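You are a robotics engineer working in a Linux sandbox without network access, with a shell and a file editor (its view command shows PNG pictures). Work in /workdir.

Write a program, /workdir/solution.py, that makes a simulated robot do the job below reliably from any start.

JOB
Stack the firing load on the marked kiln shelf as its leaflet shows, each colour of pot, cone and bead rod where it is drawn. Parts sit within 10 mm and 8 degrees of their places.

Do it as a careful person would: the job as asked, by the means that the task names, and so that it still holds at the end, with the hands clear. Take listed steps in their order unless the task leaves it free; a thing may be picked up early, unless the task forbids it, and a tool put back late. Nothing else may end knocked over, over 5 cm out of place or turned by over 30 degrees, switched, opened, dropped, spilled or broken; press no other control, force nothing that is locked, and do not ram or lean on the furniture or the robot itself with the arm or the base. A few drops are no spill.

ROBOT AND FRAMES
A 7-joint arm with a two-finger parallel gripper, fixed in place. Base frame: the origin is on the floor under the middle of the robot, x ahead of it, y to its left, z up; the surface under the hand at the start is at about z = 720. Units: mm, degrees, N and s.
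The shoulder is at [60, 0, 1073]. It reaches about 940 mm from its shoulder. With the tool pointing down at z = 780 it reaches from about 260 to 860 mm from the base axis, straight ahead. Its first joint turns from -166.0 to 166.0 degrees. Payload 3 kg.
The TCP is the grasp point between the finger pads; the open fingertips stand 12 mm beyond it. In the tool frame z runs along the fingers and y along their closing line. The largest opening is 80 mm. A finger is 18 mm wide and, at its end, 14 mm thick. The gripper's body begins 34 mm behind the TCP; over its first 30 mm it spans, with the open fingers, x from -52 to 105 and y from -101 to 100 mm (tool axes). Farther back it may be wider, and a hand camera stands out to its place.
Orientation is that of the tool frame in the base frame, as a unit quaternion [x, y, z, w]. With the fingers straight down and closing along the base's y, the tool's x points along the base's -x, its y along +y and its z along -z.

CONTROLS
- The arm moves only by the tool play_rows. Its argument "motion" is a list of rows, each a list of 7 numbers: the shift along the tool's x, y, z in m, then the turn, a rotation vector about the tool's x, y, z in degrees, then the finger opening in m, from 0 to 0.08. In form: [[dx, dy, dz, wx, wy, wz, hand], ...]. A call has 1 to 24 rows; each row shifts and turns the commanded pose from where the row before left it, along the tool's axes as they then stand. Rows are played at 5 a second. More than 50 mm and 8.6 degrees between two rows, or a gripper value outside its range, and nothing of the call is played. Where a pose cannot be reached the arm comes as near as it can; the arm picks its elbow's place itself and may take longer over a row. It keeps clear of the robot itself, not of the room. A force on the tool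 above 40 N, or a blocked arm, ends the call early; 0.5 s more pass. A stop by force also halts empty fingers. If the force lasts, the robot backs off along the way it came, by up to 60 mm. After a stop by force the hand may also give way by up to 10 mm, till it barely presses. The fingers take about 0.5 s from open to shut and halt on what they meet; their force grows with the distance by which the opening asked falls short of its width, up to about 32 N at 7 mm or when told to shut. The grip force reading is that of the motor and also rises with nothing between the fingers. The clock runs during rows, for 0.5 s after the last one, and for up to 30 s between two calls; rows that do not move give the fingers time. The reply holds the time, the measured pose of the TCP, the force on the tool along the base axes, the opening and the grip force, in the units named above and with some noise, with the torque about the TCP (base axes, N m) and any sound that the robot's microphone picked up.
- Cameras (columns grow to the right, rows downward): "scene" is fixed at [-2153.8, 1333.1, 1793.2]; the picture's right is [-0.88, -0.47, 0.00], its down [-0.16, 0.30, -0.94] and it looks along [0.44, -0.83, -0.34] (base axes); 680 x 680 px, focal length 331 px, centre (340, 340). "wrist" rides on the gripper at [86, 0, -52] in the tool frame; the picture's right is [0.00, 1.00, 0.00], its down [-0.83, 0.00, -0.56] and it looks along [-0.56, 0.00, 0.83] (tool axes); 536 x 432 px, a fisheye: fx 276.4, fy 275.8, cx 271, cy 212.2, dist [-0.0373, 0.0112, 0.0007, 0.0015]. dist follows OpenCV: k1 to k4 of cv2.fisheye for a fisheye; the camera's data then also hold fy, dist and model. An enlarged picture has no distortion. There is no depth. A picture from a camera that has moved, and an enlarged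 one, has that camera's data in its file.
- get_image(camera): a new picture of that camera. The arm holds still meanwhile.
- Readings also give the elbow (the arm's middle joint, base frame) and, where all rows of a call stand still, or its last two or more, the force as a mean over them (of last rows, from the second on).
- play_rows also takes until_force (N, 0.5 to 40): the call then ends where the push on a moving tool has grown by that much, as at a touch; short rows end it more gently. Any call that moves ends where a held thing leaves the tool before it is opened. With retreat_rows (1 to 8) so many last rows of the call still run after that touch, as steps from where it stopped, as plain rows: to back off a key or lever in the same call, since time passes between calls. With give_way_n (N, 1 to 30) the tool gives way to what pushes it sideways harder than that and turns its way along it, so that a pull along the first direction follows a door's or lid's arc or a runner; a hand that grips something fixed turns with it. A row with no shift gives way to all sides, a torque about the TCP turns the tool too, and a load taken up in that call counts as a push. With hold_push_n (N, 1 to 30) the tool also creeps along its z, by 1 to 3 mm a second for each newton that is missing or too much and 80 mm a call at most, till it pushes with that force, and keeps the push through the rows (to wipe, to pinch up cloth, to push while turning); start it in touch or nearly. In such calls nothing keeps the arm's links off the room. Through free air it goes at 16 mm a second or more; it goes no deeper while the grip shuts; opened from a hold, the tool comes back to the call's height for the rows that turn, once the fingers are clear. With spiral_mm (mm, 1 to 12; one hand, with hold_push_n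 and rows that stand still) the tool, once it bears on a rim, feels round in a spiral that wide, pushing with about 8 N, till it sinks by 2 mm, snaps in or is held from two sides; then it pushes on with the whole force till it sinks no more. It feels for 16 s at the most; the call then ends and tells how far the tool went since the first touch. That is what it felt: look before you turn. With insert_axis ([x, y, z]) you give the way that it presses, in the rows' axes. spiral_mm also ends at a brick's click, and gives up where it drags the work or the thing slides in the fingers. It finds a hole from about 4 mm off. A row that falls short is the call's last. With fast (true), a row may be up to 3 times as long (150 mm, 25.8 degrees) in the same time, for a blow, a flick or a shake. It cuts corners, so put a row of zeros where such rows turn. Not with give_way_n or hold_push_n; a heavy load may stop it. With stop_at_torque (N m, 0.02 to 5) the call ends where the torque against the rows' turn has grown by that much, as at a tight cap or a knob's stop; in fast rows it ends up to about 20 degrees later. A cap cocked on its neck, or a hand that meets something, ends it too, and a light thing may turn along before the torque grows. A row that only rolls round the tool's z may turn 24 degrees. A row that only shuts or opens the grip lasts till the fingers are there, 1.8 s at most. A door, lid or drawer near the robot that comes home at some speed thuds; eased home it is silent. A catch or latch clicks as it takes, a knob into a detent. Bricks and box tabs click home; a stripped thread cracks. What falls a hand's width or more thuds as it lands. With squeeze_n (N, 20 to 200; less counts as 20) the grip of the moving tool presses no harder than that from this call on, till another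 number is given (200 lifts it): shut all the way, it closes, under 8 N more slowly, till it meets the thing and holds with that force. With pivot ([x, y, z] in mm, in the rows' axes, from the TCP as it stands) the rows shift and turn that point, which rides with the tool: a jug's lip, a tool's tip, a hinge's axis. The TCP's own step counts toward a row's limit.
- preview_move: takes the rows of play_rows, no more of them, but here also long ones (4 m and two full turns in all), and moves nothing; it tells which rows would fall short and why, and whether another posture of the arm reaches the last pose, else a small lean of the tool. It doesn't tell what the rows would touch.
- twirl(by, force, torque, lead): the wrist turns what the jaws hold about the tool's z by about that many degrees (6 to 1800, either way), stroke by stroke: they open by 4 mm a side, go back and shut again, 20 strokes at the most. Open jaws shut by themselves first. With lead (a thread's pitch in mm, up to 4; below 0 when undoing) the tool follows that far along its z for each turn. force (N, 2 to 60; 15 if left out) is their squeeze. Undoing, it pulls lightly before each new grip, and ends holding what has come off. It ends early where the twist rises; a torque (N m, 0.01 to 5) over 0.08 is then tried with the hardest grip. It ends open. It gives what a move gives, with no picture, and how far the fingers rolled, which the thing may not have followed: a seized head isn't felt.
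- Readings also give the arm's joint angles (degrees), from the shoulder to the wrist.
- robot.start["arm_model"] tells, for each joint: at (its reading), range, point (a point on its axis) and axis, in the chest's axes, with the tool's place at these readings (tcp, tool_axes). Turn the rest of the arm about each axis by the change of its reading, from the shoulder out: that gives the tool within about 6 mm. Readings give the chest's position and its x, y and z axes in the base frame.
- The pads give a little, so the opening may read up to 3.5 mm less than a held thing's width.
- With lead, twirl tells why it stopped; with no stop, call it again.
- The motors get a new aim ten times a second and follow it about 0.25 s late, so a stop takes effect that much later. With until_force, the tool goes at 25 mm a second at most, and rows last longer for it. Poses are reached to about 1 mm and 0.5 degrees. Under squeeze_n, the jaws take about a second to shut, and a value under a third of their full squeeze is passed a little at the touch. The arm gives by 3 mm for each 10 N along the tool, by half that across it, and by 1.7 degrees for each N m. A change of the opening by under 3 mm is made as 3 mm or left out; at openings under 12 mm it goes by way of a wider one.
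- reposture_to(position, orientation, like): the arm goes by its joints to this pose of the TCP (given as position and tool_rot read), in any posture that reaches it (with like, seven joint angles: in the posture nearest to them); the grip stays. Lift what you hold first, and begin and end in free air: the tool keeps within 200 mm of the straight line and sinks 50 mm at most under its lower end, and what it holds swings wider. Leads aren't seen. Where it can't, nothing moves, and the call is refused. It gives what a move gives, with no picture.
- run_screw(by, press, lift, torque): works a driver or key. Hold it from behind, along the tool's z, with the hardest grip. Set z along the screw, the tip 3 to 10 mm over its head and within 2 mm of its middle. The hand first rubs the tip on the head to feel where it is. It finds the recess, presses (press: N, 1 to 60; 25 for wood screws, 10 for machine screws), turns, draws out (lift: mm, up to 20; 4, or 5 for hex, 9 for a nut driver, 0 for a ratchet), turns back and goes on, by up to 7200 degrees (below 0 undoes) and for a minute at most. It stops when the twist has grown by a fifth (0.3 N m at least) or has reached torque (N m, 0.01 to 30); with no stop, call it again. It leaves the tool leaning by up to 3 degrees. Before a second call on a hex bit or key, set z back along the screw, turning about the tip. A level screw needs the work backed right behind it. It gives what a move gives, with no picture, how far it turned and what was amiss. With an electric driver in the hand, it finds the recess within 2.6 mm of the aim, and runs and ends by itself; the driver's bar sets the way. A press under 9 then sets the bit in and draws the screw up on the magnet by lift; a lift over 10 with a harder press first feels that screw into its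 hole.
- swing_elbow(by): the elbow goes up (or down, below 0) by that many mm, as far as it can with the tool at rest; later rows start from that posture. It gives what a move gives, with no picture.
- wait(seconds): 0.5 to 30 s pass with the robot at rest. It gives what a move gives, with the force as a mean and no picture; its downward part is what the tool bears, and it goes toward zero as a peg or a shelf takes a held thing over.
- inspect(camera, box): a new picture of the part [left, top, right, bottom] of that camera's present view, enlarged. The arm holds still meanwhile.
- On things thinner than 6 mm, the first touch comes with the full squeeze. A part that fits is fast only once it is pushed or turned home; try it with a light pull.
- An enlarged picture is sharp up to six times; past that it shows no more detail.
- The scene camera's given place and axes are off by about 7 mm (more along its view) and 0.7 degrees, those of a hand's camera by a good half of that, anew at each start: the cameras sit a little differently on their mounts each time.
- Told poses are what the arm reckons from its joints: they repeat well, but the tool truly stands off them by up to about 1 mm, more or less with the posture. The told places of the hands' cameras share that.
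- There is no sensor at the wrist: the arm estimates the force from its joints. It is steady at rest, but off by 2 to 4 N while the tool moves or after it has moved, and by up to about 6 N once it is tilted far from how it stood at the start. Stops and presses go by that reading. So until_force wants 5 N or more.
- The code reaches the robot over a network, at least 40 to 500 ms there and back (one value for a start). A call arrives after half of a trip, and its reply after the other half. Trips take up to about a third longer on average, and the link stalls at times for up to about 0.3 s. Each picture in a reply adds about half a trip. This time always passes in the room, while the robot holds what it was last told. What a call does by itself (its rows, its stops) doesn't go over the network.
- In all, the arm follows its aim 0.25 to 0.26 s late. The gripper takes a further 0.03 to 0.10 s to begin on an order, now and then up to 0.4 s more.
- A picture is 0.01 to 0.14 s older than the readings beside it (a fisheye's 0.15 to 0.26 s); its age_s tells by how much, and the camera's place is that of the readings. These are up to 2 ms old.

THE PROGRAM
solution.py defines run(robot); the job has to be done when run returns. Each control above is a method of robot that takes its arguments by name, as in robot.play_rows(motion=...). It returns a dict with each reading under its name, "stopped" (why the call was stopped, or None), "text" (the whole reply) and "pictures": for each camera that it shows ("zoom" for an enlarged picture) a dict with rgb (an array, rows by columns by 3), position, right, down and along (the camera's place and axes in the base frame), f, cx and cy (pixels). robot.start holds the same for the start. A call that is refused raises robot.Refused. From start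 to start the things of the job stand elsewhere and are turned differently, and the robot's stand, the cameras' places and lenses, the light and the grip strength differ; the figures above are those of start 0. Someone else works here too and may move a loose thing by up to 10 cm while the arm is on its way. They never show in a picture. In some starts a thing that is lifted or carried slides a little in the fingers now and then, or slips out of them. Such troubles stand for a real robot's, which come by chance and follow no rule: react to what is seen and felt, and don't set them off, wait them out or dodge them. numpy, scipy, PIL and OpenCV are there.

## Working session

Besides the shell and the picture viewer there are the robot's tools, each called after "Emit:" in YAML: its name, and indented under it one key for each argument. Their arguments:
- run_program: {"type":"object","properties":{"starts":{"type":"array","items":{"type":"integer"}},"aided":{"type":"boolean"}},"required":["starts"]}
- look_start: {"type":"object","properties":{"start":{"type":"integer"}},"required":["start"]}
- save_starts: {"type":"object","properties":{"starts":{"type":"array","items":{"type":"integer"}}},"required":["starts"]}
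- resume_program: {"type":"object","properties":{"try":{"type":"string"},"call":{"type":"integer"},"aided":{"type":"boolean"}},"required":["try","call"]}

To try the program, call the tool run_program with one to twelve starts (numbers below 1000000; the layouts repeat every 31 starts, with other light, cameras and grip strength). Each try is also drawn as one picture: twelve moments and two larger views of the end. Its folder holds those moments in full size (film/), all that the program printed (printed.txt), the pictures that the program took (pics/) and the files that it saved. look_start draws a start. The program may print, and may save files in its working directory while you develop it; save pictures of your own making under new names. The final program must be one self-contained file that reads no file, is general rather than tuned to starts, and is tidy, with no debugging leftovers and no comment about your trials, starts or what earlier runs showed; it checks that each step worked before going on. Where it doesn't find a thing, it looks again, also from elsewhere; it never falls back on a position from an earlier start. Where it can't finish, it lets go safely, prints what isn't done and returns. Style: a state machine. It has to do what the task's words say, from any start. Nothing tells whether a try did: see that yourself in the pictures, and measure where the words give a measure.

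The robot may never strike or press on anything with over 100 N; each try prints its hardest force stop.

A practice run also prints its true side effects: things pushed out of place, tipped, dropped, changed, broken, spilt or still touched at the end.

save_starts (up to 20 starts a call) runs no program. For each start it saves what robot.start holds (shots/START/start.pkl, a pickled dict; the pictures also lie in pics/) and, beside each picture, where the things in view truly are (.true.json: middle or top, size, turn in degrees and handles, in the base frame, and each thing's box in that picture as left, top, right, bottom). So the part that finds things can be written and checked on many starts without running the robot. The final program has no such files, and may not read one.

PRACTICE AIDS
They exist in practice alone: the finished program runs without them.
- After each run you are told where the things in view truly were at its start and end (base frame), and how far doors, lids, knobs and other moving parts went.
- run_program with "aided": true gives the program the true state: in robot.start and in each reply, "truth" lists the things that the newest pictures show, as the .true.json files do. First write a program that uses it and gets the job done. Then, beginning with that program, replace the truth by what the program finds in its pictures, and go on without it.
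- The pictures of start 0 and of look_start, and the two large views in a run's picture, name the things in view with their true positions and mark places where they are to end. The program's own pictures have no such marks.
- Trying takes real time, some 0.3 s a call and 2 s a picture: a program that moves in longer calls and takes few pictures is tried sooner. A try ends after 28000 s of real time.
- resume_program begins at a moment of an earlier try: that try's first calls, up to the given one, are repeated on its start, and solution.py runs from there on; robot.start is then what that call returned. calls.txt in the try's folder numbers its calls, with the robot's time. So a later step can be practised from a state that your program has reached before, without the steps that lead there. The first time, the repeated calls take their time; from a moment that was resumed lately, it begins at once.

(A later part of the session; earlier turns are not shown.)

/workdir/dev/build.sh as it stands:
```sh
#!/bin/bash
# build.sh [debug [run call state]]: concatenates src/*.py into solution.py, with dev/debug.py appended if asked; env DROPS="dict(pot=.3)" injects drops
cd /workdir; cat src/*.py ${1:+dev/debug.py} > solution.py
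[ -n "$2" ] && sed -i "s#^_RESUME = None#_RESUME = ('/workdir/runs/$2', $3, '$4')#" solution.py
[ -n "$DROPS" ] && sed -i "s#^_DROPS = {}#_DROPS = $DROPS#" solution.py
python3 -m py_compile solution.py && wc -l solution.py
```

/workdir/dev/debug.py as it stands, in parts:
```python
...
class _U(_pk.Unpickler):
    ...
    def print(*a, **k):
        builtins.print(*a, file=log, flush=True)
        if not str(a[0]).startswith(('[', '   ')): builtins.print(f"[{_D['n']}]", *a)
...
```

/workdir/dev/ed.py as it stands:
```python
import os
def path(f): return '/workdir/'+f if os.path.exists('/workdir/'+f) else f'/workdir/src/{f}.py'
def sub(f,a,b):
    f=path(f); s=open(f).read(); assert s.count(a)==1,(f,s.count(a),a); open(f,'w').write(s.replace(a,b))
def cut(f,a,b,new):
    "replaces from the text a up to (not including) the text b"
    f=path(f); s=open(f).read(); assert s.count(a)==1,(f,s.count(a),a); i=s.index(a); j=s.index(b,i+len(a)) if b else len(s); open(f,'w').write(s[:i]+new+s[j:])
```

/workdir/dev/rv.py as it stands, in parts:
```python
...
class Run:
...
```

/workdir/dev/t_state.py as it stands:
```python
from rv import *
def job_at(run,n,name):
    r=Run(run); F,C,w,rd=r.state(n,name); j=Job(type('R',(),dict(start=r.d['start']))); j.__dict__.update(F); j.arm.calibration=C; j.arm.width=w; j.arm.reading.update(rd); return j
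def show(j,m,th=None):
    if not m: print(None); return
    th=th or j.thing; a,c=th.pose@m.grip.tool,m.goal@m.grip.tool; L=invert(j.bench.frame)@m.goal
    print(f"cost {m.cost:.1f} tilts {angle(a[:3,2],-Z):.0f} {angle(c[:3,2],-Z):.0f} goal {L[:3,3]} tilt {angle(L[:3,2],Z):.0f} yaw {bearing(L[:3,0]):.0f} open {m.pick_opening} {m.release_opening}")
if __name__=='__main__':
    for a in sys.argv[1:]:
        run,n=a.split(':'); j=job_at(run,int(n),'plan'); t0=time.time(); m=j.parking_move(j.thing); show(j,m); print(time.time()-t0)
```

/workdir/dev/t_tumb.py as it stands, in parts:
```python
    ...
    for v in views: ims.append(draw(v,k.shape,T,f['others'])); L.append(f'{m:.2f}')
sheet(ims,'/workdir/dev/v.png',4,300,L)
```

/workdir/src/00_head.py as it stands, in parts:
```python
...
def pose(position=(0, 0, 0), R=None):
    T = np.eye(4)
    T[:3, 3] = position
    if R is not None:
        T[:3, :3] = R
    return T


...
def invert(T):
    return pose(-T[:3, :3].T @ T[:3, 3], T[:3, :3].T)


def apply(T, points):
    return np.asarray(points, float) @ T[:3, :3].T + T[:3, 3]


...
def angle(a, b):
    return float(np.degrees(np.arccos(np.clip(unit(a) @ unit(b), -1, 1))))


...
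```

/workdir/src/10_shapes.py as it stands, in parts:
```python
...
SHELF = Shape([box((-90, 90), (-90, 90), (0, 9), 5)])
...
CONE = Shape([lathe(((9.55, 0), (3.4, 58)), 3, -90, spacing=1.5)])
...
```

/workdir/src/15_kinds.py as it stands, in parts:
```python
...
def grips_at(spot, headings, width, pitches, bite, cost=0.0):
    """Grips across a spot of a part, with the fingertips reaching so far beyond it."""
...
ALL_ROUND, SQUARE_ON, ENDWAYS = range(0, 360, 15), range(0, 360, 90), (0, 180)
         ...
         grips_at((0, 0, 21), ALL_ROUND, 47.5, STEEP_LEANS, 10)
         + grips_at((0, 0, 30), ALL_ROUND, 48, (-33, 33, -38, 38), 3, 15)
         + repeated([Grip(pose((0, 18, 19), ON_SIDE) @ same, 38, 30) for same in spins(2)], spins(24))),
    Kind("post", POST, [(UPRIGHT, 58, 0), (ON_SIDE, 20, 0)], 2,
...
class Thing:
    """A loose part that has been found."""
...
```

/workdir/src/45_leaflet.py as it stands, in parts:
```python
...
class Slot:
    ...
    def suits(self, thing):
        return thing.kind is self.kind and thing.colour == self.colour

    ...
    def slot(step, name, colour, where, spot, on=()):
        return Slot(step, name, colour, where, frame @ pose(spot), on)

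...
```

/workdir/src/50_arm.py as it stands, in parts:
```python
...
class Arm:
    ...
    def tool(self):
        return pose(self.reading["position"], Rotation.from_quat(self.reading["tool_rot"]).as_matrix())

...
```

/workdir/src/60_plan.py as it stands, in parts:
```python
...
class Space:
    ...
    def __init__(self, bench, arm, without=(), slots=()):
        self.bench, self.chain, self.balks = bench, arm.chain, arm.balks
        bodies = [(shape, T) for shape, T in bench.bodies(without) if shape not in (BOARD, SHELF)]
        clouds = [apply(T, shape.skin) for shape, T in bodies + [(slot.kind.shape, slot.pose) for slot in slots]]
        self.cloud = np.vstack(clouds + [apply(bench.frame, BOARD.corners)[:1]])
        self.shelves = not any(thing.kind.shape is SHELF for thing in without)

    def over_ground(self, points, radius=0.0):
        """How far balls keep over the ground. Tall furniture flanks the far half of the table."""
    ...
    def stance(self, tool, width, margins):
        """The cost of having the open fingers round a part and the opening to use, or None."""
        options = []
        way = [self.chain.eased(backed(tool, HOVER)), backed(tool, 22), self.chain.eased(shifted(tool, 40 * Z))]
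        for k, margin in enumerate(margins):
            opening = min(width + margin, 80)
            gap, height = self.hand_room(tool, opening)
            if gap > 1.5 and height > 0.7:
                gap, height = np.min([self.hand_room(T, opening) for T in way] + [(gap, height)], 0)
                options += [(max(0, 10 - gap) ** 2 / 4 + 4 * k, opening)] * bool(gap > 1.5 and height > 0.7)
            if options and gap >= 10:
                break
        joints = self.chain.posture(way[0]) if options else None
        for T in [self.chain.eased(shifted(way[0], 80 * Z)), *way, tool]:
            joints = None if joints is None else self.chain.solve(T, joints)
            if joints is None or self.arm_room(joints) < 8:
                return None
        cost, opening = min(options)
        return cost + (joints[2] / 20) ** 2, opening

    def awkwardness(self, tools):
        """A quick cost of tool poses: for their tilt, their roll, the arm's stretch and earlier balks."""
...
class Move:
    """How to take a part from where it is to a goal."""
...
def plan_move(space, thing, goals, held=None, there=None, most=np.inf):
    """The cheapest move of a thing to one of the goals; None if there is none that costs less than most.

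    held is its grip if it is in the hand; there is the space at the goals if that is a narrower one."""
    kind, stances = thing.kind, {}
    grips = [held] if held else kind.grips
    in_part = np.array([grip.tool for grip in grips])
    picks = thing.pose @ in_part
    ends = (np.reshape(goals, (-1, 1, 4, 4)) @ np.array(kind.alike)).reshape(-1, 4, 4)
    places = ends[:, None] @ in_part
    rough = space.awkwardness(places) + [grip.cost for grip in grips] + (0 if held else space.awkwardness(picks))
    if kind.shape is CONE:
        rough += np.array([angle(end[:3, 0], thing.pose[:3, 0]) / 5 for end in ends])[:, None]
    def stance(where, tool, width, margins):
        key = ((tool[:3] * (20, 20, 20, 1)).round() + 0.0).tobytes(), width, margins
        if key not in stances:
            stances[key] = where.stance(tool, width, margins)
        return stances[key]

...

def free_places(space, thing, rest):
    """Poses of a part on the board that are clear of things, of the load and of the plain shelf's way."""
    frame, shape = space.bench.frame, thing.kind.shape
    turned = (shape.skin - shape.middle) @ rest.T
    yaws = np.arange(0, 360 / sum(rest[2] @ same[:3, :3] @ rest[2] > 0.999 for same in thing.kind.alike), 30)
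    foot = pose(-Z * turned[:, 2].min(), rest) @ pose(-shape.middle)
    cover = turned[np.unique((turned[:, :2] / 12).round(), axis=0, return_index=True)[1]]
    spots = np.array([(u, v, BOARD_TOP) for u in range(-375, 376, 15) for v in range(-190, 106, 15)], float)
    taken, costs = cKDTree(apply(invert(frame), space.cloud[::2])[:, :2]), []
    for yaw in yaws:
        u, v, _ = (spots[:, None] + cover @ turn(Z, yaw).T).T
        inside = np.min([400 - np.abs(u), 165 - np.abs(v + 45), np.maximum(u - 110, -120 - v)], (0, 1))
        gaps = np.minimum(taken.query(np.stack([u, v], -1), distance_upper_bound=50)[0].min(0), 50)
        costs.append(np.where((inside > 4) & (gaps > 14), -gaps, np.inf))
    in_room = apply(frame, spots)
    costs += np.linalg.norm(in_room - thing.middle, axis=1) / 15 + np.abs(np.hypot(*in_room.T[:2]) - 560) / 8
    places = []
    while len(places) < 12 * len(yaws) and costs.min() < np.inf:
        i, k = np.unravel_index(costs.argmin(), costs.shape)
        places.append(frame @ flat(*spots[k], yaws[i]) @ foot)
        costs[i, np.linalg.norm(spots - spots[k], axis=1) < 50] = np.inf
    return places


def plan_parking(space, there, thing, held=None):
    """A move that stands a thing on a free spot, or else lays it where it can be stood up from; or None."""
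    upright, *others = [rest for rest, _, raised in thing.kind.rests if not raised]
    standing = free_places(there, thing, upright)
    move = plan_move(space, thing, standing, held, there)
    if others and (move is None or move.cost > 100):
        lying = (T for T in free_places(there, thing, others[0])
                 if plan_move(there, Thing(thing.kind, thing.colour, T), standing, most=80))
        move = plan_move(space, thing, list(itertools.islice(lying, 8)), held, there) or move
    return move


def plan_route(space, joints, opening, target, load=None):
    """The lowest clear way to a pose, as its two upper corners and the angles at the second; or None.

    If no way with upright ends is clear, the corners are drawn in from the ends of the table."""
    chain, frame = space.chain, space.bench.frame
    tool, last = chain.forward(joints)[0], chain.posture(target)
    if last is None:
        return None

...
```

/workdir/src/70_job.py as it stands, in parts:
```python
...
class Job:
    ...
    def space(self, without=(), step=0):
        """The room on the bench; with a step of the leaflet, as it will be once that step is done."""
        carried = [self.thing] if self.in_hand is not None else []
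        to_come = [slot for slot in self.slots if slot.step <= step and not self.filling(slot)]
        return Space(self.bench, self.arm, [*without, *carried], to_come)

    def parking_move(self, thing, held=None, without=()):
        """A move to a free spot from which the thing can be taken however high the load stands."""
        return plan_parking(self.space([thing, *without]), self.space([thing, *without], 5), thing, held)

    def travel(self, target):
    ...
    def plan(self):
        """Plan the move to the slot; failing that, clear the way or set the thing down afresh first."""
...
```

```bash
cd /workdir/dev; export OMP_NUM_THREADS=1; cat > /tmp/e8.py <<'E'
import sys; sys.path.insert(0,'/workdir/dev')
from ed import *
sub('60_plan','''        self.shelves = not any(thing.kind.shape is SHELF for thing in without)
''','''        self.shelves = not any(thing.kind.shape is SHELF for thing in without)
        self._stances = {}
''')
sub('60_plan','''        """The cost of having the open fingers round a part and the opening to use, or None."""
        options = []
''','''        """The cost of having the open fingers round a part and the opening to use, or None."""
        key = ((tool[:3] * (20, 20, 20, 1)).round() + 0.0).tobytes(), width, margins
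        if key not in self._stances:
            self._stances[key] = self._stance(tool, width, margins)
        return self._stances[key]

    def _stance(self, tool, width, margins):
        options = []
''')
cut('60_plan','''    kind, stances = thing.kind, {}''','''def free_places''','''    kind, there = thing.kind, there or space
    grips = [held] if held else kind.grips
    in_part = np.array([grip.tool for grip in grips])
    picks = thing.pose @ in_part
    ends = (np.reshape(goals, (-1, 1, 4, 4)) @ np.array(kind.alike)).reshape(-1, 4, 4)
    costs = np.array([grip.cost for grip in grips]) + (0 if held else space.awkwardness(picks))
    usable = np.flatnonzero(costs < most)
    places = ends[:, None] @ in_part[usable]
    rough = space.awkwardness(places) + costs[usable]
    if kind.shape is CONE:
        rough += np.array([angle(end[:3, 0], thing.pose[:3, 0]) / 5 for end in ends]).reshape(-1, 1)

    @functools.cache
    def taking(g):
        return (0, 0) if held else space.stance(picks[g], grips[g].width, (16, 10, 6))

    best = None
    for end, k in zip(*np.unravel_index(np.argsort(rough, axis=None), rough.shape)):
        if rough[end, k] >= most - 1:
            break
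        grip, pick = grips[usable[k]], taking(usable[k])
        place = pick and there.stance(places[end, k], grip.width, (10, 6, 3.5))
        if place and (cost := rough[end, k] + pick[0] + place[0]) < most:
            best, most = Move(cost, grip, pick[1], ends[end], place[1]), cost
    return best


''')
cut('60_plan','def plan_parking(','def plan_route(','''def plan_parking(space, there, thing, finals, held=None):
    """A move that stands a thing on a free spot, or None.

    Failing that, it is laid where it can next be stood up from, on a free spot or at one of its final poses."""
    upright, *others = [rest for rest, _, raised in thing.kind.rests if not raised]
    standing = free_places(there, thing, upright)
    move = plan_move(space, thing, standing, held, there)
    if others and (move is None or move.cost > 100):
        laid = (Thing(thing.kind, thing.colour, T) for T in free_places(there, thing, others[0]))
        handy = (t.pose for t in laid if plan_move(there, t, standing, most=80) or plan_move(space, t, finals, most=80))
        move = plan_move(space, thing, list(itertools.islice(handy, 8)), held, there) or move
    return move


''')
sub('70_job','''        return plan_parking(self.space([thing, *without]), self.space([thing, *without], 5), thing, held)
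''','''        finals = [self.slot.pose] if self.slot and self.slot.suits(thing) else []
        return plan_parking(self.space([thing, *without]), self.space([thing, *without], 5), thing, finals, held)
''')
sub('15_kinds','''         + grips_at((0, 0, 30), ALL_ROUND, 48, (-33, 33, -38, 38), 3, 15)
''','')
E
python3 /tmp/e8.py; timeout 280 python3 t_state.py 017_start99:285 017_start99:314 017_start62:327 017_start44:362 & timeout 280 python3 - <<'E' 2>&1 | tail
from t_state import *
r=Run('017_start77'); n=min(k[0] for k in r.d['states'] if k[1]=='plan' and k[0]>160); j=job_at('017_start77',n,'plan'); F=invert(j.bench.frame); print(n,apply(F,j.thing.middle),(F@j.thing.pose)[:3,2])
t0=time.time()
try: j.plan(); show(j,j.move)
except Trouble as e: print(e)
print(time.time()-t0)
E
wait
```

```text
187 [-21.17 143.8    5.23] [-0.65  0.76  0.01]
cost 57.5 tilts 44 0 goal [266.  -10.   14.9] tilt 90 yaw 90 open 54 48
24.617392539978027
cost 3.8 tilts 5 0 goal [146.    5.   14.9] tilt 90 yaw 90 open 63.5 57.5
22.29478693008423
cost 0.7 tilts 3 0 goal [219.5   -8.55  14.9 ] tilt 90 yaw -30 open 63.5 57.5
19.580354928970337
cost 0.0 tilts 0 0 goal [-395.  -145.     3.5] tilt 90 yaw 90 open 41 35
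4.763798236846924
cost 0.1 tilts 0 0 goal [207.5   95.31   3.5 ] tilt 90 yaw 30 open 41 35
11.311999082565308
```

```bash
cd /workdir; export OMP_NUM_THREADS=1; sed -n '/^def plan_move/,/^def plan_route/p' src/60_plan.py; dev/build.sh debug; grep -n "^_DROPS\|^_RESUME" solution.py; awk 'length>120{print FILENAME":"FNR}' src/*.py
```

```text
def plan_move(space, thing, goals, held=None, there=None, most=np.inf):
    """The cheapest move of a thing to one of the goals; None if there is none that costs less than most.

    held is its grip if it is in the hand; there is the space at the goals if that is a narrower one."""
    kind, there = thing.kind, there or space
    grips = [held] if held else kind.grips
    in_part = np.array([grip.tool for grip in grips])
    picks = thing.pose @ in_part
    ends = (np.reshape(goals, (-1, 1, 4, 4)) @ np.array(kind.alike)).reshape(-1, 4, 4)
    costs = np.array([grip.cost for grip in grips]) + (0 if held else space.awkwardness(picks))
    usable = np.flatnonzero(costs < most)
    places = ends[:, None] @ in_part[usable]
    rough = space.awkwardness(places) + costs[usable]
    if kind.shape is CONE:
        rough += np.array([angle(end[:3, 0], thing.pose[:3, 0]) / 5 for end in ends]).reshape(-1, 1)

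    @functools.cache
    def taking(g):
        return (0, 0) if held else space.stance(picks[g], grips[g].width, (16, 10, 6))

    best = None
    for end, k in zip(*np.unravel_index(np.argsort(rough, axis=None), rough.shape)):
        if rough[end, k] >= most - 1:
            break
        grip, pick = grips[usable[k]], taking(usable[k])
        place = pick and there.stance(places[end, k], grip.width, (10, 6, 3.5))
        if place and (cost := rough[end, k] + pick[0] + place[0]) < most:
            best, most = Move(cost, grip, pick[1], ends[end], place[1]), cost
    return best


def free_places(space, thing, rest):
    """Poses of a part on the board that are clear of things, of the load and of the plain shelf's way."""
    frame, shape = space.bench.frame, thing.kind.shape
    turned = (shape.skin - shape.middle) @ rest.T
    yaws = np.arange(0, 360 / sum(rest[2] @ same[:3, :3] @ rest[2] > 0.999 for same in thing.kind.alike), 30)
    foot = pose(-Z * turned[:, 2].min(), rest) @ pose(-shape.middle)
    cover = turned[np.unique((turned[:, :2] / 12).round(), axis=0, return_index=True)[1]]
    spots = np.array([(u, v, BOARD_TOP) for u in range(-375, 376, 15) for v in range(-190, 106, 15)], float)
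    taken, costs = cKDTree(apply(invert(frame), space.cloud[::2])[:, :2]), []
    for yaw in yaws:
        u, v, _ = (spots[:, None] + cover @ turn(Z, yaw).T).T
        inside = np.min([400 - np.abs(u), 165 - np.abs(v + 45), np.maximum(u - 110, -120 - v)], (0, 1))
        gaps = np.minimum(taken.query(np.stack([u, v], -1), distance_upper_bound=50)[0].min(0), 50)
        costs.append(np.where((inside > 4) & (gaps > 14), -gaps, np.inf))
    in_room = apply(frame, spots)
    costs += np.linalg.norm(in_room - thing.middle, axis=1) / 15 + np.abs(np.hypot(*in_room.T[:2]) - 560) / 8
    places = []
    while len(places) < 12 * len(yaws) and costs.min() < np.inf:
        i, k = np.unravel_index(costs.argmin(), costs.shape)
        places.append(frame @ flat(*spots[k], yaws[i]) @ foot)
        costs[i, np.linalg.norm(spots - spots[k], axis=1) < 50] = np.inf
    return places


def plan_parking(space, there, thing, finals, held=None):
    """A move that stands a thing on a free spot, or None.

    Failing that, it is laid where it can next be stood up from, on a free spot or at one of its final poses."""
    upright, *others = [rest for rest, _, raised in thing.kind.rests if not raised]
    standing = free_places(there, thing, upright)
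    move = plan_move(space, thing, standing, held, there)
    if others and (move is None or move.cost > 100):
        laid = (Thing(thing.kind, thing.colour, T) for T in free_places(there, thing, others[0]))
        handy = (t.pose for t in laid if plan_move(there, t, standing, most=80) or plan_move(space, t, finals, most=80))
        move = plan_move(space, thing, list(itertools.islice(handy, 8)), held, there) or move
    return move


def plan_route(space, joints, opening, target, load=None):
2050 solution.py
1953:_RESUME = None
2009:_DROPS = {}
src/15_kinds.py:26
```

Emit:
run_program:
  starts: [93,94,95,127,159,98,130,100,133,134,136,106]
  aided: true

```text
start 93: the program ran to its end; ended at 1035 s after 696 calls; force stops 0; side effects: none; picture: runs/018_start93/film.png
truly, at the start (base frame, mm): kiln stilt middle [378.0, -269.0, 737.0], turned -107.0 degrees; little pink pot middle [753.0, -469.0, 739.0], turned 3.0 degrees; kiln stilt middle [533.0, -399.0, 737.0], turned 14.0 degrees; little blue pot middle [629.0, -425.0, 749.0], turned 49.0 degrees; kiln stilt middle [614.0, -546.0, 735.0], turned -78.0 degrees; little green pot middle [672.0, -289.0, 749.0], turned -16.0 degrees; tall kiln post middle [473.0, 314.0, 755.0], turned -19.0 degrees; tall kiln post middle [565.0, 317.0, 732.0], turned -13.0 degrees; tall kiln post middle [401.0, -45.0, 765.0], turned 116.0 degrees; plain kiln shelf middle [600.0, 115.0, 774.0], turned -90.0 degrees; cone holder middle [420.0, -160.0, 738.0], turned -90.0 degrees; red witness cone middle [463.0, 35.0, 759.0], turned -90.0 degrees; yellow witness cone middle [428.0, -5.0, 759.0], turned -90.0 degrees; grey witness cone middle [403.0, 35.0, 759.0], turned -90.0 degrees; bead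 rack middle [494.0, -307.0, 751.0], turned -16.0 degrees; orange bead rod middle [475.0, -455.0, 750.0], turned -90.0 degrees
truly, at the end (base frame, mm): little blue pot middle [617.0, -87.0, 773.0], turned 53.0 degrees; tall kiln post middle [517.0, -73.0, 774.0], turned -90.0 degrees; plain kiln shelf middle [584.0, -139.0, 813.0], turned -90.0 degrees; cone holder middle [536.0, -141.0, 826.0], turned -90.0 degrees; red witness cone middle [534.0, -109.0, 851.0], turned -90.0 degrees; yellow witness cone middle [534.0, -141.0, 851.0], turned -91.0 degrees; grey witness cone middle [534.0, -173.0, 851.0], turned -90.0 degrees; bead rack middle [621.0, -141.0, 839.0], turned -90.0 degrees; orange bead rod middle [605.0, -141.0, 854.0], turned 90.0 degrees; purple bead rod middle [637.0, -140.0, 854.0], turned 90.0 degrees; marked kiln shelf middle [585.0, -140.0, 734.0], turned -90.0 degrees; kiln board middle [540.0, -140.0, 745.0], turned -90.0 degrees; firing load leaflet middle [854.0, -121.0, 853.0], turned -99.0 degrees
[696] The load is stacked as the leaflet shows.
[696] calls 696 pics 135 real 1029 clock 1035.3

start 94: the program ran to its end; ended at 866 s after 624 calls; force stops 0; side effects: none; picture: runs/018_start94/film.png
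truly, at the start (base frame, mm): kiln stilt middle [565.0, 218.0, 737.0], turned -32.0 degrees; little pink pot middle [704.0, 223.0, 749.0], turned -45.0 degrees; kiln stilt middle [642.0, 202.0, 737.0], turned 46.0 degrees; little blue pot middle [785.0, 78.0, 747.0], turned 148.0 degrees; kiln stilt middle [747.0, 165.0, 737.0], turned -164.0 degrees; little green pot middle [643.0, 283.0, 749.0], turned -45.0 degrees; tall kiln post middle [62.0, 498.0, 765.0], turned -158.0 degrees; tall kiln post middle [148.0, 523.0, 765.0], turned -49.0 degrees; tall kiln post middle [213.0, 439.0, 765.0], turned -86.0 degrees; plain kiln shelf middle [308.0, 541.0, 774.0], turned -45.0 degrees; cone holder middle [334.0, 257.0, 738.0], turned -93.0 degrees; red witness cone middle [267.0, 387.0, 759.0], turned -45.0 degrees; yellow witness cone middle [271.0, 334.0, 759.0], turned -45.0 degrees; grey witness cone middle [225.0, 345.0, 759.0], turned -45.0 degrees; bead rack middle [455.0, 154.0, 751.0], turned -76.0 degrees; orange bead rod middle [622.0, 49.0, 750.0], turned -45.0 degrees
truly, at the end (base frame, mm): little pink pot middle [449.0, 321.0, 773.0], turned -26.0 degrees; little green pot middle [536.0, 335.0, 773.0], turned -52.0 degrees; tall kiln post middle [380.0, 350.0, 774.0], turned -135.0 degrees; tall kiln post middle [477.0, 254.0, 774.0], turned -135.0 degrees; plain kiln shelf middle [479.0, 349.0, 813.0], turned -45.0 degrees; cone holder middle [441.0, 316.0, 826.0], turned -45.0 degrees; red witness cone middle [418.0, 337.0, 851.0], turned -45.0 degrees; yellow witness cone middle [439.0, 314.0, 851.0], turned -45.0 degrees; grey witness cone middle [461.0, 293.0, 851.0], turned -45.0 degrees; bead rack middle [503.0, 375.0, 839.0], turned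 -45.0 degrees; orange bead rod middle [490.0, 365.0, 854.0], turned -45.0 degrees; purple bead rod middle [514.0, 386.0, 854.0], turned -45.0 degrees; marked kiln shelf middle [477.0, 350.0, 734.0], turned -45.0 degrees; kiln board middle [445.0, 318.0, 745.0], turned -45.0 degrees; firing load leaflet middle [626.0, 549.0, 853.0], turned -43.0 degrees
[624] The load is stacked as the leaflet shows.
[624] calls 624 pics 122 real 883 clock 866.4

start 95: the program ran to its end; ended at 1067 s after 626 calls; force stops 0; side effects: none; picture: runs/018_start95/film.png
truly, at the start (base frame, mm): kiln stilt middle [639.0, 94.0, 737.0], turned 146.0 degrees; little pink pot middle [739.0, 117.0, 749.0], turned -45.0 degrees; kiln stilt middle [679.0, 33.0, 737.0], turned -170.0 degrees; little blue pot middle [830.0, 11.0, 749.0], turned -135.0 degrees; kiln stilt middle [733.0, -39.0, 737.0], turned -155.0 degrees; little green pot middle [667.0, 153.0, 749.0], turned 40.0 degrees; tall kiln post middle [176.0, 436.0, 765.0], turned 117.0 degrees; tall kiln post middle [43.0, 430.0, 732.0], turned 41.0 degrees; tall kiln post middle [216.0, 287.0, 765.0], turned -140.0 degrees; plain kiln shelf middle [343.0, 435.0, 774.0], turned -45.0 degrees; cone holder middle [446.0, 18.0, 738.0], turned 137.0 degrees; red witness cone middle [302.0, 281.0, 759.0], turned -45.0 degrees; yellow witness cone middle [306.0, 228.0, 759.0], turned -45.0 degrees; grey witness cone middle [260.0, 239.0, 759.0], turned -45.0 degrees; bead rack middle [556.0, 52.0, 751.0], turned -66.0 degrees; orange bead rod middle [658.0, -57.0, 750.0], turned -45.0 degrees
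truly, at the end (base frame, mm): kiln stilt middle [496.0, 304.0, 746.0], turned 135.0 degrees; little blue pot middle [497.0, 304.0, 773.0], turned -107.0 degrees; tall kiln post middle [416.0, 242.0, 774.0], turned -45.0 degrees; plain kiln shelf middle [513.0, 243.0, 813.0], turned -45.0 degrees; cone holder middle [478.0, 208.0, 826.0], turned 135.0 degrees; red witness cone middle [453.0, 230.0, 851.0], turned -45.0 degrees; yellow witness cone middle [476.0, 207.0, 851.0], turned -46.0 degrees; grey witness cone middle [499.0, 184.0, 851.0], turned -45.0 degrees; bead rack middle [538.0, 270.0, 839.0], turned -45.0 degrees; orange bead rod middle [527.0, 258.0, 854.0], turned 135.0 degrees; purple bead rod middle [550.0, 281.0, 854.0], turned 135.0 degrees; marked kiln shelf middle [513.0, 244.0, 734.0], turned -45.0 degrees; kiln board middle [481.0, 212.0, 745.0], turned -45.0 degrees; firing load leaflet middle [670.0, 464.0, 853.0], turned -44.0 degrees
[626] The load is stacked as the leaflet shows.
[626] calls 626 pics 120 real 1016 clock 1066.8

start 127: the program ran to its end; ended at 1104 s after 672 calls; force stops 0; side effects: none; picture: runs/018_start127/film.png
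truly, at the start (base frame, mm): kiln stilt middle [525.0, -60.0, 737.0], turned -129.0 degrees; little pink pot middle [812.0, 107.0, 749.0], turned 26.0 degrees; kiln stilt middle [714.0, 21.0, 737.0], turned -45.0 degrees; kiln stilt middle [785.0, -85.0, 737.0], turned 147.0 degrees; little green pot middle [663.0, 103.0, 749.0], turned -169.0 degrees; tall kiln post middle [187.0, 439.0, 755.0], turned 20.0 degrees; tall kiln post middle [227.0, 522.0, 732.0], turned -131.0 degrees; tall kiln post middle [380.0, 141.0, 765.0], turned -92.0 degrees; plain kiln shelf middle [378.0, 400.0, 774.0], turned -45.0 degrees; cone holder middle [420.0, 81.0, 738.0], turned -133.0 degrees; red witness cone middle [338.0, 246.0, 759.0], turned -45.0 degrees; yellow witness cone middle [341.0, 193.0, 759.0], turned -45.0 degrees; grey witness cone middle [295.0, 203.0, 759.0], turned -45.0 degrees; bead rack middle [569.0, 7.0, 751.0], turned 131.0 degrees; orange bead rod middle [693.0, -92.0, 750.0], turned -45.0 degrees; purple bead rod middle [658.0, -127.0, 750.0], turned -45.0 degrees
truly, at the end (base frame, mm): tall kiln post middle [451.0, 208.0, 774.0], turned 135.0 degrees; plain kiln shelf middle [549.0, 209.0, 813.0], turned -45.0 degrees; cone holder middle [513.0, 173.0, 826.0], turned -45.0 degrees; red witness cone middle [489.0, 194.0, 851.0], turned -45.0 degrees; yellow witness cone middle [512.0, 171.0, 851.0], turned -45.0 degrees; grey witness cone middle [533.0, 149.0, 851.0], turned -45.0 degrees; bead rack middle [572.0, 234.0, 839.0], turned 135.0 degrees; orange bead rod middle [562.0, 222.0, 854.0], turned 135.0 degrees; purple bead rod middle [584.0, 244.0, 854.0], turned 135.0 degrees; marked kiln shelf middle [548.0, 209.0, 734.0], turned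 -45.0 degrees; kiln board middle [516.0, 177.0, 745.0], turned -45.0 degrees; firing load leaflet middle [689.0, 449.0, 853.0], turned -52.0 degrees
[672] The load is stacked as the leaflet shows.
[672] calls 672 pics 135 real 1034 clock 1104.3

start 159: the program ran to its end; ended at 881 s after 597 calls; force stops 0; side effects: none; picture: runs/018_start159/film.png
truly, at the start (base frame, mm): kiln stilt middle [617.0, 221.0, 737.0], turned 43.0 degrees; little pink pot middle [740.0, 240.0, 749.0], turned -78.0 degrees; kiln stilt middle [602.0, 148.0, 737.0], turned 23.0 degrees; little blue pot middle [798.0, 107.0, 749.0], turned -143.0 degrees; kiln stilt middle [725.0, 71.0, 737.0], turned 163.0 degrees; little green pot middle [644.0, 302.0, 749.0], turned -89.0 degrees; tall kiln post middle [54.0, 543.0, 755.0], turned -35.0 degrees; tall kiln post middle [192.0, 475.0, 765.0], turned 72.0 degrees; tall kiln post middle [185.0, 393.0, 765.0], turned 23.0 degrees; plain kiln shelf middle [308.0, 541.0, 774.0], turned -45.0 degrees; cone holder middle [281.0, 232.0, 735.0], turned 127.0 degrees; red witness cone middle [267.0, 387.0, 759.0], turned -45.0 degrees; yellow witness cone middle [271.0, 334.0, 759.0], turned -45.0 degrees; grey witness cone middle [225.0, 345.0, 759.0], turned -45.0 degrees; bead rack middle [472.0, 102.0, 751.0], turned -105.0 degrees; orange bead rod middle [622.0, 49.0, 750.0], turned -45.0 degrees
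truly, at the end (base frame, mm): little pink pot middle [448.0, 322.0, 773.0], turned -56.0 degrees; tall kiln post middle [476.0, 252.0, 774.0], turned -45.0 degrees; plain kiln shelf middle [481.0, 349.0, 813.0], turned -44.0 degrees; cone holder middle [441.0, 314.0, 826.0], turned 135.0 degrees; red witness cone middle [418.0, 335.0, 851.0], turned -45.0 degrees; yellow witness cone middle [440.0, 312.0, 851.0], turned -46.0 degrees; grey witness cone middle [461.0, 290.0, 851.0], turned -45.0 degrees; bead rack middle [502.0, 374.0, 839.0], turned -45.0 degrees; orange bead rod middle [490.0, 364.0, 854.0], turned -45.0 degrees; purple bead rod middle [512.0, 387.0, 854.0], turned -45.0 degrees; marked kiln shelf middle [477.0, 350.0, 734.0], turned -45.0 degrees; kiln board middle [445.0, 318.0, 745.0], turned -45.0 degrees; firing load leaflet middle [665.0, 539.0, 853.0], turned -47.0 degrees
[597] The load is stacked as the leaflet shows.
[597] calls 597 pics 117 real 869 clock 881.3

start 98: the program ran to its end; ended at 860 s after 597 calls; force stops 0; side effects: none; picture: runs/018_start98/film.png
truly, at the start (base frame, mm): kiln stilt middle [570.0, -58.0, 733.0], turned -67.0 degrees; little pink pot middle [876.0, 175.0, 739.0], turned -107.0 degrees; kiln stilt middle [702.0, 142.0, 737.0], turned 138.0 degrees; little blue pot middle [765.0, 14.0, 749.0], turned 167.0 degrees; kiln stilt middle [847.0, 78.0, 736.0], turned 141.0 degrees; little green pot middle [641.0, 252.0, 749.0], turned 102.0 degrees; tall kiln post middle [168.0, 409.0, 765.0], turned -134.0 degrees; tall kiln post middle [134.0, 535.0, 755.0], turned 42.0 degrees; tall kiln post middle [174.0, 335.0, 755.0], turned -45.0 degrees; plain kiln shelf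 middle [343.0, 506.0, 774.0], turned -45.0 degrees; cone holder middle [321.0, 200.0, 736.0], turned -29.0 degrees; red witness cone middle [302.0, 352.0, 759.0], turned -45.0 degrees; yellow witness cone middle [306.0, 299.0, 759.0], turned -45.0 degrees; grey witness cone middle [260.0, 309.0, 759.0], turned -45.0 degrees; bead rack middle [552.0, 111.0, 751.0], turned 139.0 degrees; orange bead rod middle [658.0, 14.0, 750.0], turned -45.0 degrees
truly, at the end (base frame, mm): tall kiln post middle [415.0, 315.0, 774.0], turned -45.0 degrees; plain kiln shelf middle [512.0, 315.0, 813.0], turned -44.0 degrees; cone holder middle [478.0, 280.0, 826.0], turned -45.0 degrees; red witness cone middle [454.0, 301.0, 851.0], turned -45.0 degrees; yellow witness cone middle [477.0, 278.0, 851.0], turned -45.0 degrees; grey witness cone middle [499.0, 255.0, 851.0], turned -46.0 degrees; bead rack middle [539.0, 340.0, 839.0], turned 136.0 degrees; orange bead rod middle [527.0, 330.0, 854.0], turned -44.0 degrees; purple bead rod middle [549.0, 353.0, 854.0], turned 136.0 degrees; marked kiln shelf middle [513.0, 315.0, 734.0], turned -45.0 degrees; kiln board middle [481.0, 283.0, 745.0], turned -45.0 degrees; firing load leaflet middle [668.0, 491.0, 853.0], turned -45.0 degrees
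[597] The load is stacked as the leaflet shows.
[597] calls 597 pics 116 real 831 clock 860.4

start 130: the program ran to its end; ended at 862 s after 599 calls; force stops 0; side effects: none; picture: runs/018_start130/film.png
truly, at the start (base frame, mm): kiln stilt middle [538.0, -101.0, 733.0], turned -29.0 degrees; little pink pot middle [805.0, 8.0, 739.0], turned -74.0 degrees; kiln stilt middle [619.0, 92.0, 737.0], turned 137.0 degrees; little blue pot middle [697.0, 65.0, 749.0], turned -143.0 degrees; kiln stilt middle [668.0, -4.0, 737.0], turned -139.0 degrees; little green pot middle [639.0, 229.0, 749.0], turned 59.0 degrees; tall kiln post middle [156.0, 340.0, 765.0], turned -92.0 degrees; tall kiln post middle [98.0, 407.0, 765.0], turned 102.0 degrees; tall kiln post middle [212.0, 354.0, 765.0], turned -40.0 degrees; plain kiln shelf middle [308.0, 470.0, 774.0], turned -45.0 degrees; cone holder middle [406.0, 42.0, 736.0], turned 147.0 degrees; red witness cone middle [267.0, 317.0, 759.0], turned -45.0 degrees; yellow witness cone middle [271.0, 263.0, 759.0], turned -45.0 degrees; grey witness cone middle [225.0, 274.0, 759.0], turned -45.0 degrees; bead rack middle [335.0, 181.0, 751.0], turned -118.0 degrees; orange bead rod middle [622.0, -21.0, 750.0], turned -45.0 degrees
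truly, at the end (base frame, mm): little blue pot middle [461.0, 339.0, 773.0], turned -99.0 degrees; tall kiln post middle [380.0, 280.0, 774.0], turned 45.0 degrees; plain kiln shelf middle [480.0, 277.0, 813.0], turned -45.0 degrees; cone holder middle [442.0, 246.0, 826.0], turned -45.0 degrees; red witness cone middle [418.0, 267.0, 851.0], turned -45.0 degrees; yellow witness cone middle [440.0, 245.0, 851.0], turned -45.0 degrees; grey witness cone middle [462.0, 222.0, 851.0], turned -44.0 degrees; bead rack middle [504.0, 304.0, 839.0], turned -45.0 degrees; orange bead rod middle [491.0, 294.0, 854.0], turned 135.0 degrees; purple bead rod middle [513.0, 317.0, 854.0], turned 135.0 degrees; marked kiln shelf middle [477.0, 279.0, 734.0], turned -45.0 degrees; kiln board middle [446.0, 248.0, 745.0], turned -45.0 degrees; firing load leaflet middle [659.0, 476.0, 853.0], turned -53.0 degrees
[599] The load is stacked as the leaflet shows.
[599] calls 599 pics 117 real 879 clock 862.2

start 100: the program ran to its end; ended at 975 s after 615 calls; force stops 0; side effects: none; picture: runs/018_start100/film.png
truly, at the start (base frame, mm): kiln stilt middle [589.0, -153.0, 733.0], turned 113.0 degrees; little pink pot middle [849.0, 96.0, 745.0], turned 75.0 degrees; kiln stilt middle [624.0, 89.0, 737.0], turned 90.0 degrees; little blue pot middle [805.0, -119.0, 745.0], turned 35.0 degrees; kiln stilt middle [857.0, -11.0, 737.0], turned 69.0 degrees; little green pot middle [714.0, 142.0, 749.0], turned -45.0 degrees; tall kiln post middle [126.0, 420.0, 755.0], turned -44.0 degrees; tall kiln post middle [236.0, 455.0, 765.0], turned 39.0 degrees; tall kiln post middle [150.0, 325.0, 765.0], turned -83.0 degrees; plain kiln shelf middle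 [378.0, 400.0, 774.0], turned -45.0 degrees; cone holder middle [373.0, 96.0, 738.0], turned 142.0 degrees; red witness cone middle [338.0, 246.0, 759.0], turned -45.0 degrees; yellow witness cone middle [341.0, 193.0, 759.0], turned -45.0 degrees; grey witness cone middle [295.0, 203.0, 759.0], turned -45.0 degrees; bead rack middle [519.0, -56.0, 751.0], turned 131.0 degrees; orange bead rod middle [693.0, -92.0, 750.0], turned -45.0 degrees
truly, at the end (base frame, mm): kiln stilt middle [521.0, 180.0, 746.0], turned 135.0 degrees; little pink pot middle [521.0, 181.0, 773.0], turned 107.0 degrees; little green pot middle [608.0, 193.0, 773.0], turned -36.0 degrees; tall kiln post middle [452.0, 208.0, 774.0], turned -135.0 degrees; tall kiln post middle [548.0, 112.0, 774.0], turned -134.0 degrees; plain kiln shelf middle [547.0, 210.0, 813.0], turned -45.0 degrees; cone holder middle [512.0, 172.0, 826.0], turned 135.0 degrees; red witness cone middle [488.0, 193.0, 851.0], turned -45.0 degrees; yellow witness cone middle [511.0, 171.0, 851.0], turned -45.0 degrees; grey witness cone middle [532.0, 148.0, 851.0], turned -45.0 degrees; bead rack middle [573.0, 232.0, 839.0], turned -45.0 degrees; orange bead rod middle [561.0, 222.0, 854.0], turned 135.0 degrees; purple bead rod middle [584.0, 244.0, 854.0], turned 135.0 degrees; marked kiln shelf middle [548.0, 209.0, 734.0], turned -45.0 degrees; kiln board middle [516.0, 177.0, 745.0], turned -45.0 degrees; firing load leaflet middle [709.0, 436.0, 853.0], turned -47.0 degrees
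[615] The load is stacked as the leaflet shows.
[615] calls 615 pics 120 real 928 clock 974.7

start 133: the program ran to its end; ended at 1309 s after 745 calls; force stops 0; side effects: none; picture: runs/018_start133/film.png
truly, at the start (base frame, mm): kiln stilt middle [279.0, 183.0, 737.0], turned 142.0 degrees; little pink pot middle [760.0, 110.0, 749.0], turned -166.0 degrees; kiln stilt middle [546.0, -95.0, 735.0], turned 163.0 degrees; little blue pot middle [756.0, -24.0, 746.0], turned 5.0 degrees; kiln stilt middle [680.0, 52.0, 737.0], turned -51.0 degrees; little green pot middle [603.0, 73.0, 749.0], turned -158.0 degrees; tall kiln post middle [89.0, 530.0, 755.0], turned -63.0 degrees; tall kiln post middle [147.0, 426.0, 765.0], turned 10.0 degrees; tall kiln post middle [174.0, 338.0, 765.0], turned -139.0 degrees; plain kiln shelf middle [308.0, 470.0, 774.0], turned -45.0 degrees; cone holder middle [387.0, 113.0, 738.0], turned 80.0 degrees; red witness cone middle [267.0, 317.0, 759.0], turned -45.0 degrees; yellow witness cone middle [271.0, 263.0, 759.0], turned -45.0 degrees; grey witness cone middle [225.0, 274.0, 759.0], turned -45.0 degrees; bead rack middle [468.0, 18.0, 751.0], turned -126.0 degrees; orange bead rod middle [622.0, -21.0, 750.0], turned -45.0 degrees
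truly, at the end (base frame, mm): little pink pot middle [449.0, 253.0, 773.0], turned -147.0 degrees; kiln stilt middle [449.0, 251.0, 746.0], turned -135.0 degrees; kiln stilt middle [536.0, 264.0, 746.0], turned 45.0 degrees; little green pot middle [537.0, 264.0, 773.0], turned -142.0 degrees; tall kiln post middle [380.0, 281.0, 774.0], turned -135.0 degrees; tall kiln post middle [476.0, 183.0, 774.0], turned -45.0 degrees; plain kiln shelf middle [476.0, 281.0, 813.0], turned -45.0 degrees; cone holder middle [441.0, 245.0, 826.0], turned 135.0 degrees; red witness cone middle [418.0, 266.0, 851.0], turned -45.0 degrees; yellow witness cone middle [439.0, 244.0, 851.0], turned -45.0 degrees; grey witness cone middle [462.0, 221.0, 851.0], turned -45.0 degrees; bead rack middle [502.0, 305.0, 839.0], turned -45.0 degrees; orange bead rod middle [490.0, 294.0, 854.0], turned 135.0 degrees; purple bead rod middle [512.0, 318.0, 854.0], turned 135.0 degrees; marked kiln shelf middle [477.0, 279.0, 734.0], turned -45.0 degrees; kiln board middle [445.0, 247.0, 745.0], turned -45.0 degrees
[217] set_down: the blue pot does not go down to its place
[260] carry: the arm stopped: stopped in row 2: the held thing left the tool; the commanded pose is now the measured one
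[745] The load is stacked as the leaflet shows.
[745] calls 745 pics 145 real 1182 clock 1308.5

start 134: the program ran to its end; ended at 946 s after 649 calls; force stops 0; side effects: none; picture: runs/018_start134/film.png
truly, at the start (base frame, mm): kiln stilt middle [606.0, 298.0, 737.0], turned 142.0 degrees; little pink pot middle [833.0, 229.0, 739.0], turned -100.0 degrees; kiln stilt middle [597.0, 150.0, 737.0], turned -110.0 degrees; little blue pot middle [808.0, 89.0, 744.0], turned -28.0 degrees; kiln stilt middle [720.0, 74.0, 737.0], turned 69.0 degrees; little green pot middle [654.0, 196.0, 749.0], turned -83.0 degrees; tall kiln post middle [91.0, 485.0, 765.0], turned 113.0 degrees; tall kiln post middle [133.0, 448.0, 765.0], turned 59.0 degrees; tall kiln post middle [295.0, 296.0, 765.0], turned 74.0 degrees; plain kiln shelf middle [308.0, 541.0, 774.0], turned -45.0 degrees; cone holder middle [352.0, 238.0, 738.0], turned 100.0 degrees; red witness cone middle [267.0, 387.0, 759.0], turned -45.0 degrees; yellow witness cone middle [271.0, 334.0, 759.0], turned -45.0 degrees; grey witness cone middle [225.0, 345.0, 759.0], turned -45.0 degrees; bead rack middle [448.0, 132.0, 751.0], turned -163.0 degrees; orange bead rod middle [622.0, 49.0, 750.0], turned -45.0 degrees
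truly, at the end (base frame, mm): plain kiln shelf middle [481.0, 348.0, 813.0], turned -44.0 degrees; cone holder middle [443.0, 315.0, 826.0], turned 135.0 degrees; red witness cone middle [419.0, 336.0, 851.0], turned -45.0 degrees; yellow witness cone middle [441.0, 314.0, 851.0], turned -45.0 degrees; grey witness cone middle [463.0, 291.0, 851.0], turned -45.0 degrees; bead rack middle [503.0, 376.0, 839.0], turned -46.0 degrees; orange bead rod middle [492.0, 365.0, 854.0], turned -46.0 degrees; purple bead rod middle [514.0, 387.0, 854.0], turned -46.0 degrees; marked kiln shelf middle [477.0, 350.0, 734.0], turned -45.0 degrees; kiln board middle [446.0, 318.0, 745.0], turned -45.0 degrees; firing load leaflet middle [654.0, 573.0, 853.0], turned -38.0 degrees
[649] The load is stacked as the leaflet shows.
[649] calls 649 pics 129 real 946 clock 946.1

start 136: the program ran to its end; ended at 897 s after 642 calls; force stops 0; side effects: none; picture: runs/018_start136/film.png
truly, at the start (base frame, mm): kiln stilt middle [648.0, -355.0, 737.0], turned -108.0 degrees; little pink pot middle [747.0, -361.0, 749.0], turned 87.0 degrees; kiln stilt middle [418.0, -417.0, 735.0], turned 96.0 degrees; little blue pot middle [704.0, -463.0, 749.0], turned -114.0 degrees; kiln stilt middle [630.0, -462.0, 737.0], turned -150.0 degrees; little green pot middle [414.0, -338.0, 746.0], turned 114.0 degrees; tall kiln post middle [560.0, 332.0, 755.0], turned -164.0 degrees; tall kiln post middle [528.0, 191.0, 765.0], turned -63.0 degrees; tall kiln post middle [542.0, 41.0, 765.0], turned 40.0 degrees; plain kiln shelf middle [650.0, 165.0, 774.0], turned -90.0 degrees; cone holder middle [414.0, -91.0, 734.0], turned -88.0 degrees; red witness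 cone middle [513.0, 85.0, 759.0], turned -90.0 degrees; yellow witness cone middle [478.0, 45.0, 759.0], turned -90.0 degrees; grey witness cone middle [453.0, 85.0, 759.0], turned -90.0 degrees; bead rack middle [500.0, -255.0, 751.0], turned -90.0 degrees; orange bead rod middle [525.0, -405.0, 750.0], turned -90.0 degrees
truly, at the end (base frame, mm): little pink pot middle [596.0, -90.0, 773.0], turned 98.0 degrees; little blue pot middle [665.0, -35.0, 773.0], turned -55.0 degrees; tall kiln post middle [565.0, -22.0, 774.0], turned 90.0 degrees; tall kiln post middle [567.0, -159.0, 774.0], turned -90.0 degrees; plain kiln shelf middle [636.0, -91.0, 813.0], turned -89.0 degrees; cone holder middle [584.0, -90.0, 826.0], turned 89.0 degrees; red witness cone middle [583.0, -59.0, 851.0], turned -90.0 degrees; yellow witness cone middle [581.0, -90.0, 851.0], turned -91.0 degrees; grey witness cone middle [581.0, -122.0, 851.0], turned -91.0 degrees; bead rack middle [669.0, -90.0, 839.0], turned -90.0 degrees; orange bead rod middle [653.0, -90.0, 854.0], turned -90.0 degrees; purple bead rod middle [685.0, -90.0, 854.0], turned 90.0 degrees; marked kiln shelf middle [635.0, -90.0, 734.0], turned -90.0 degrees; kiln board middle [590.0, -90.0, 745.0], turned -90.0 degrees; firing load leaflet middle [882.0, -8.0, 853.0], turned -86.0 degrees
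[405] pick: the arm stopped: it fell short of a pose
[642] The load is stacked as the leaflet shows.
[642] calls 642 pics 129 real 889 clock 896.8

start 106: the program ran to its end; ended at 962 s after 650 calls; force stops 0; side effects: none; picture: runs/018_start106/film.png
truly, at the start (base frame, mm): kiln stilt middle [619.0, 115.0, 737.0], turned -79.0 degrees; little pink pot middle [819.0, 153.0, 749.0], turned -90.0 degrees; kiln stilt middle [714.0, 92.0, 737.0], turned -45.0 degrees; little blue pot middle [836.0, -11.0, 747.0], turned 116.0 degrees; kiln stilt middle [752.0, 13.0, 737.0], turned 54.0 degrees; little green pot middle [728.0, 247.0, 749.0], turned -141.0 degrees; tall kiln post middle [153.0, 435.0, 765.0], turned 138.0 degrees; tall kiln post middle [196.0, 567.0, 732.0], turned -135.0 degrees; tall kiln post middle [416.0, 341.0, 765.0], turned 47.0 degrees; plain kiln shelf middle [378.0, 470.0, 774.0], turned -45.0 degrees; cone holder middle [412.0, 134.0, 738.0], turned -51.0 degrees; red witness cone middle [338.0, 317.0, 759.0], turned -45.0 degrees; yellow witness cone middle [341.0, 264.0, 759.0], turned -45.0 degrees; grey witness cone middle [295.0, 274.0, 759.0], turned -45.0 degrees; bead rack middle [569.0, 67.0, 751.0], turned -45.0 degrees; orange bead rod middle [693.0, -21.0, 750.0], turned -45.0 degrees
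truly, at the end (base frame, mm): kiln stilt middle [531.0, 339.0, 746.0], turned -135.0 degrees; little blue pot middle [532.0, 339.0, 773.0], turned -170.0 degrees; tall kiln post middle [452.0, 280.0, 774.0], turned -135.0 degrees; plain kiln shelf middle [549.0, 278.0, 813.0], turned -44.0 degrees; cone holder middle [513.0, 245.0, 826.0], turned -45.0 degrees; red witness cone middle [490.0, 266.0, 851.0], turned -45.0 degrees; yellow witness cone middle [511.0, 243.0, 851.0], turned -45.0 degrees; grey witness cone middle [534.0, 221.0, 851.0], turned -46.0 degrees; bead rack middle [573.0, 304.0, 839.0], turned -45.0 degrees; orange bead rod middle [562.0, 293.0, 854.0], turned 135.0 degrees; purple bead rod middle [584.0, 316.0, 854.0], turned 135.0 degrees; marked kiln shelf middle [548.0, 280.0, 734.0], turned -45.0 degrees; kiln board middle [516.0, 248.0, 745.0], turned -45.0 degrees; firing load leaflet middle [705.0, 501.0, 853.0], turned -38.0 degrees
[650] The load is stacked as the leaflet shows.
[650] calls 650 pics 127 real 972 clock 962.3
```

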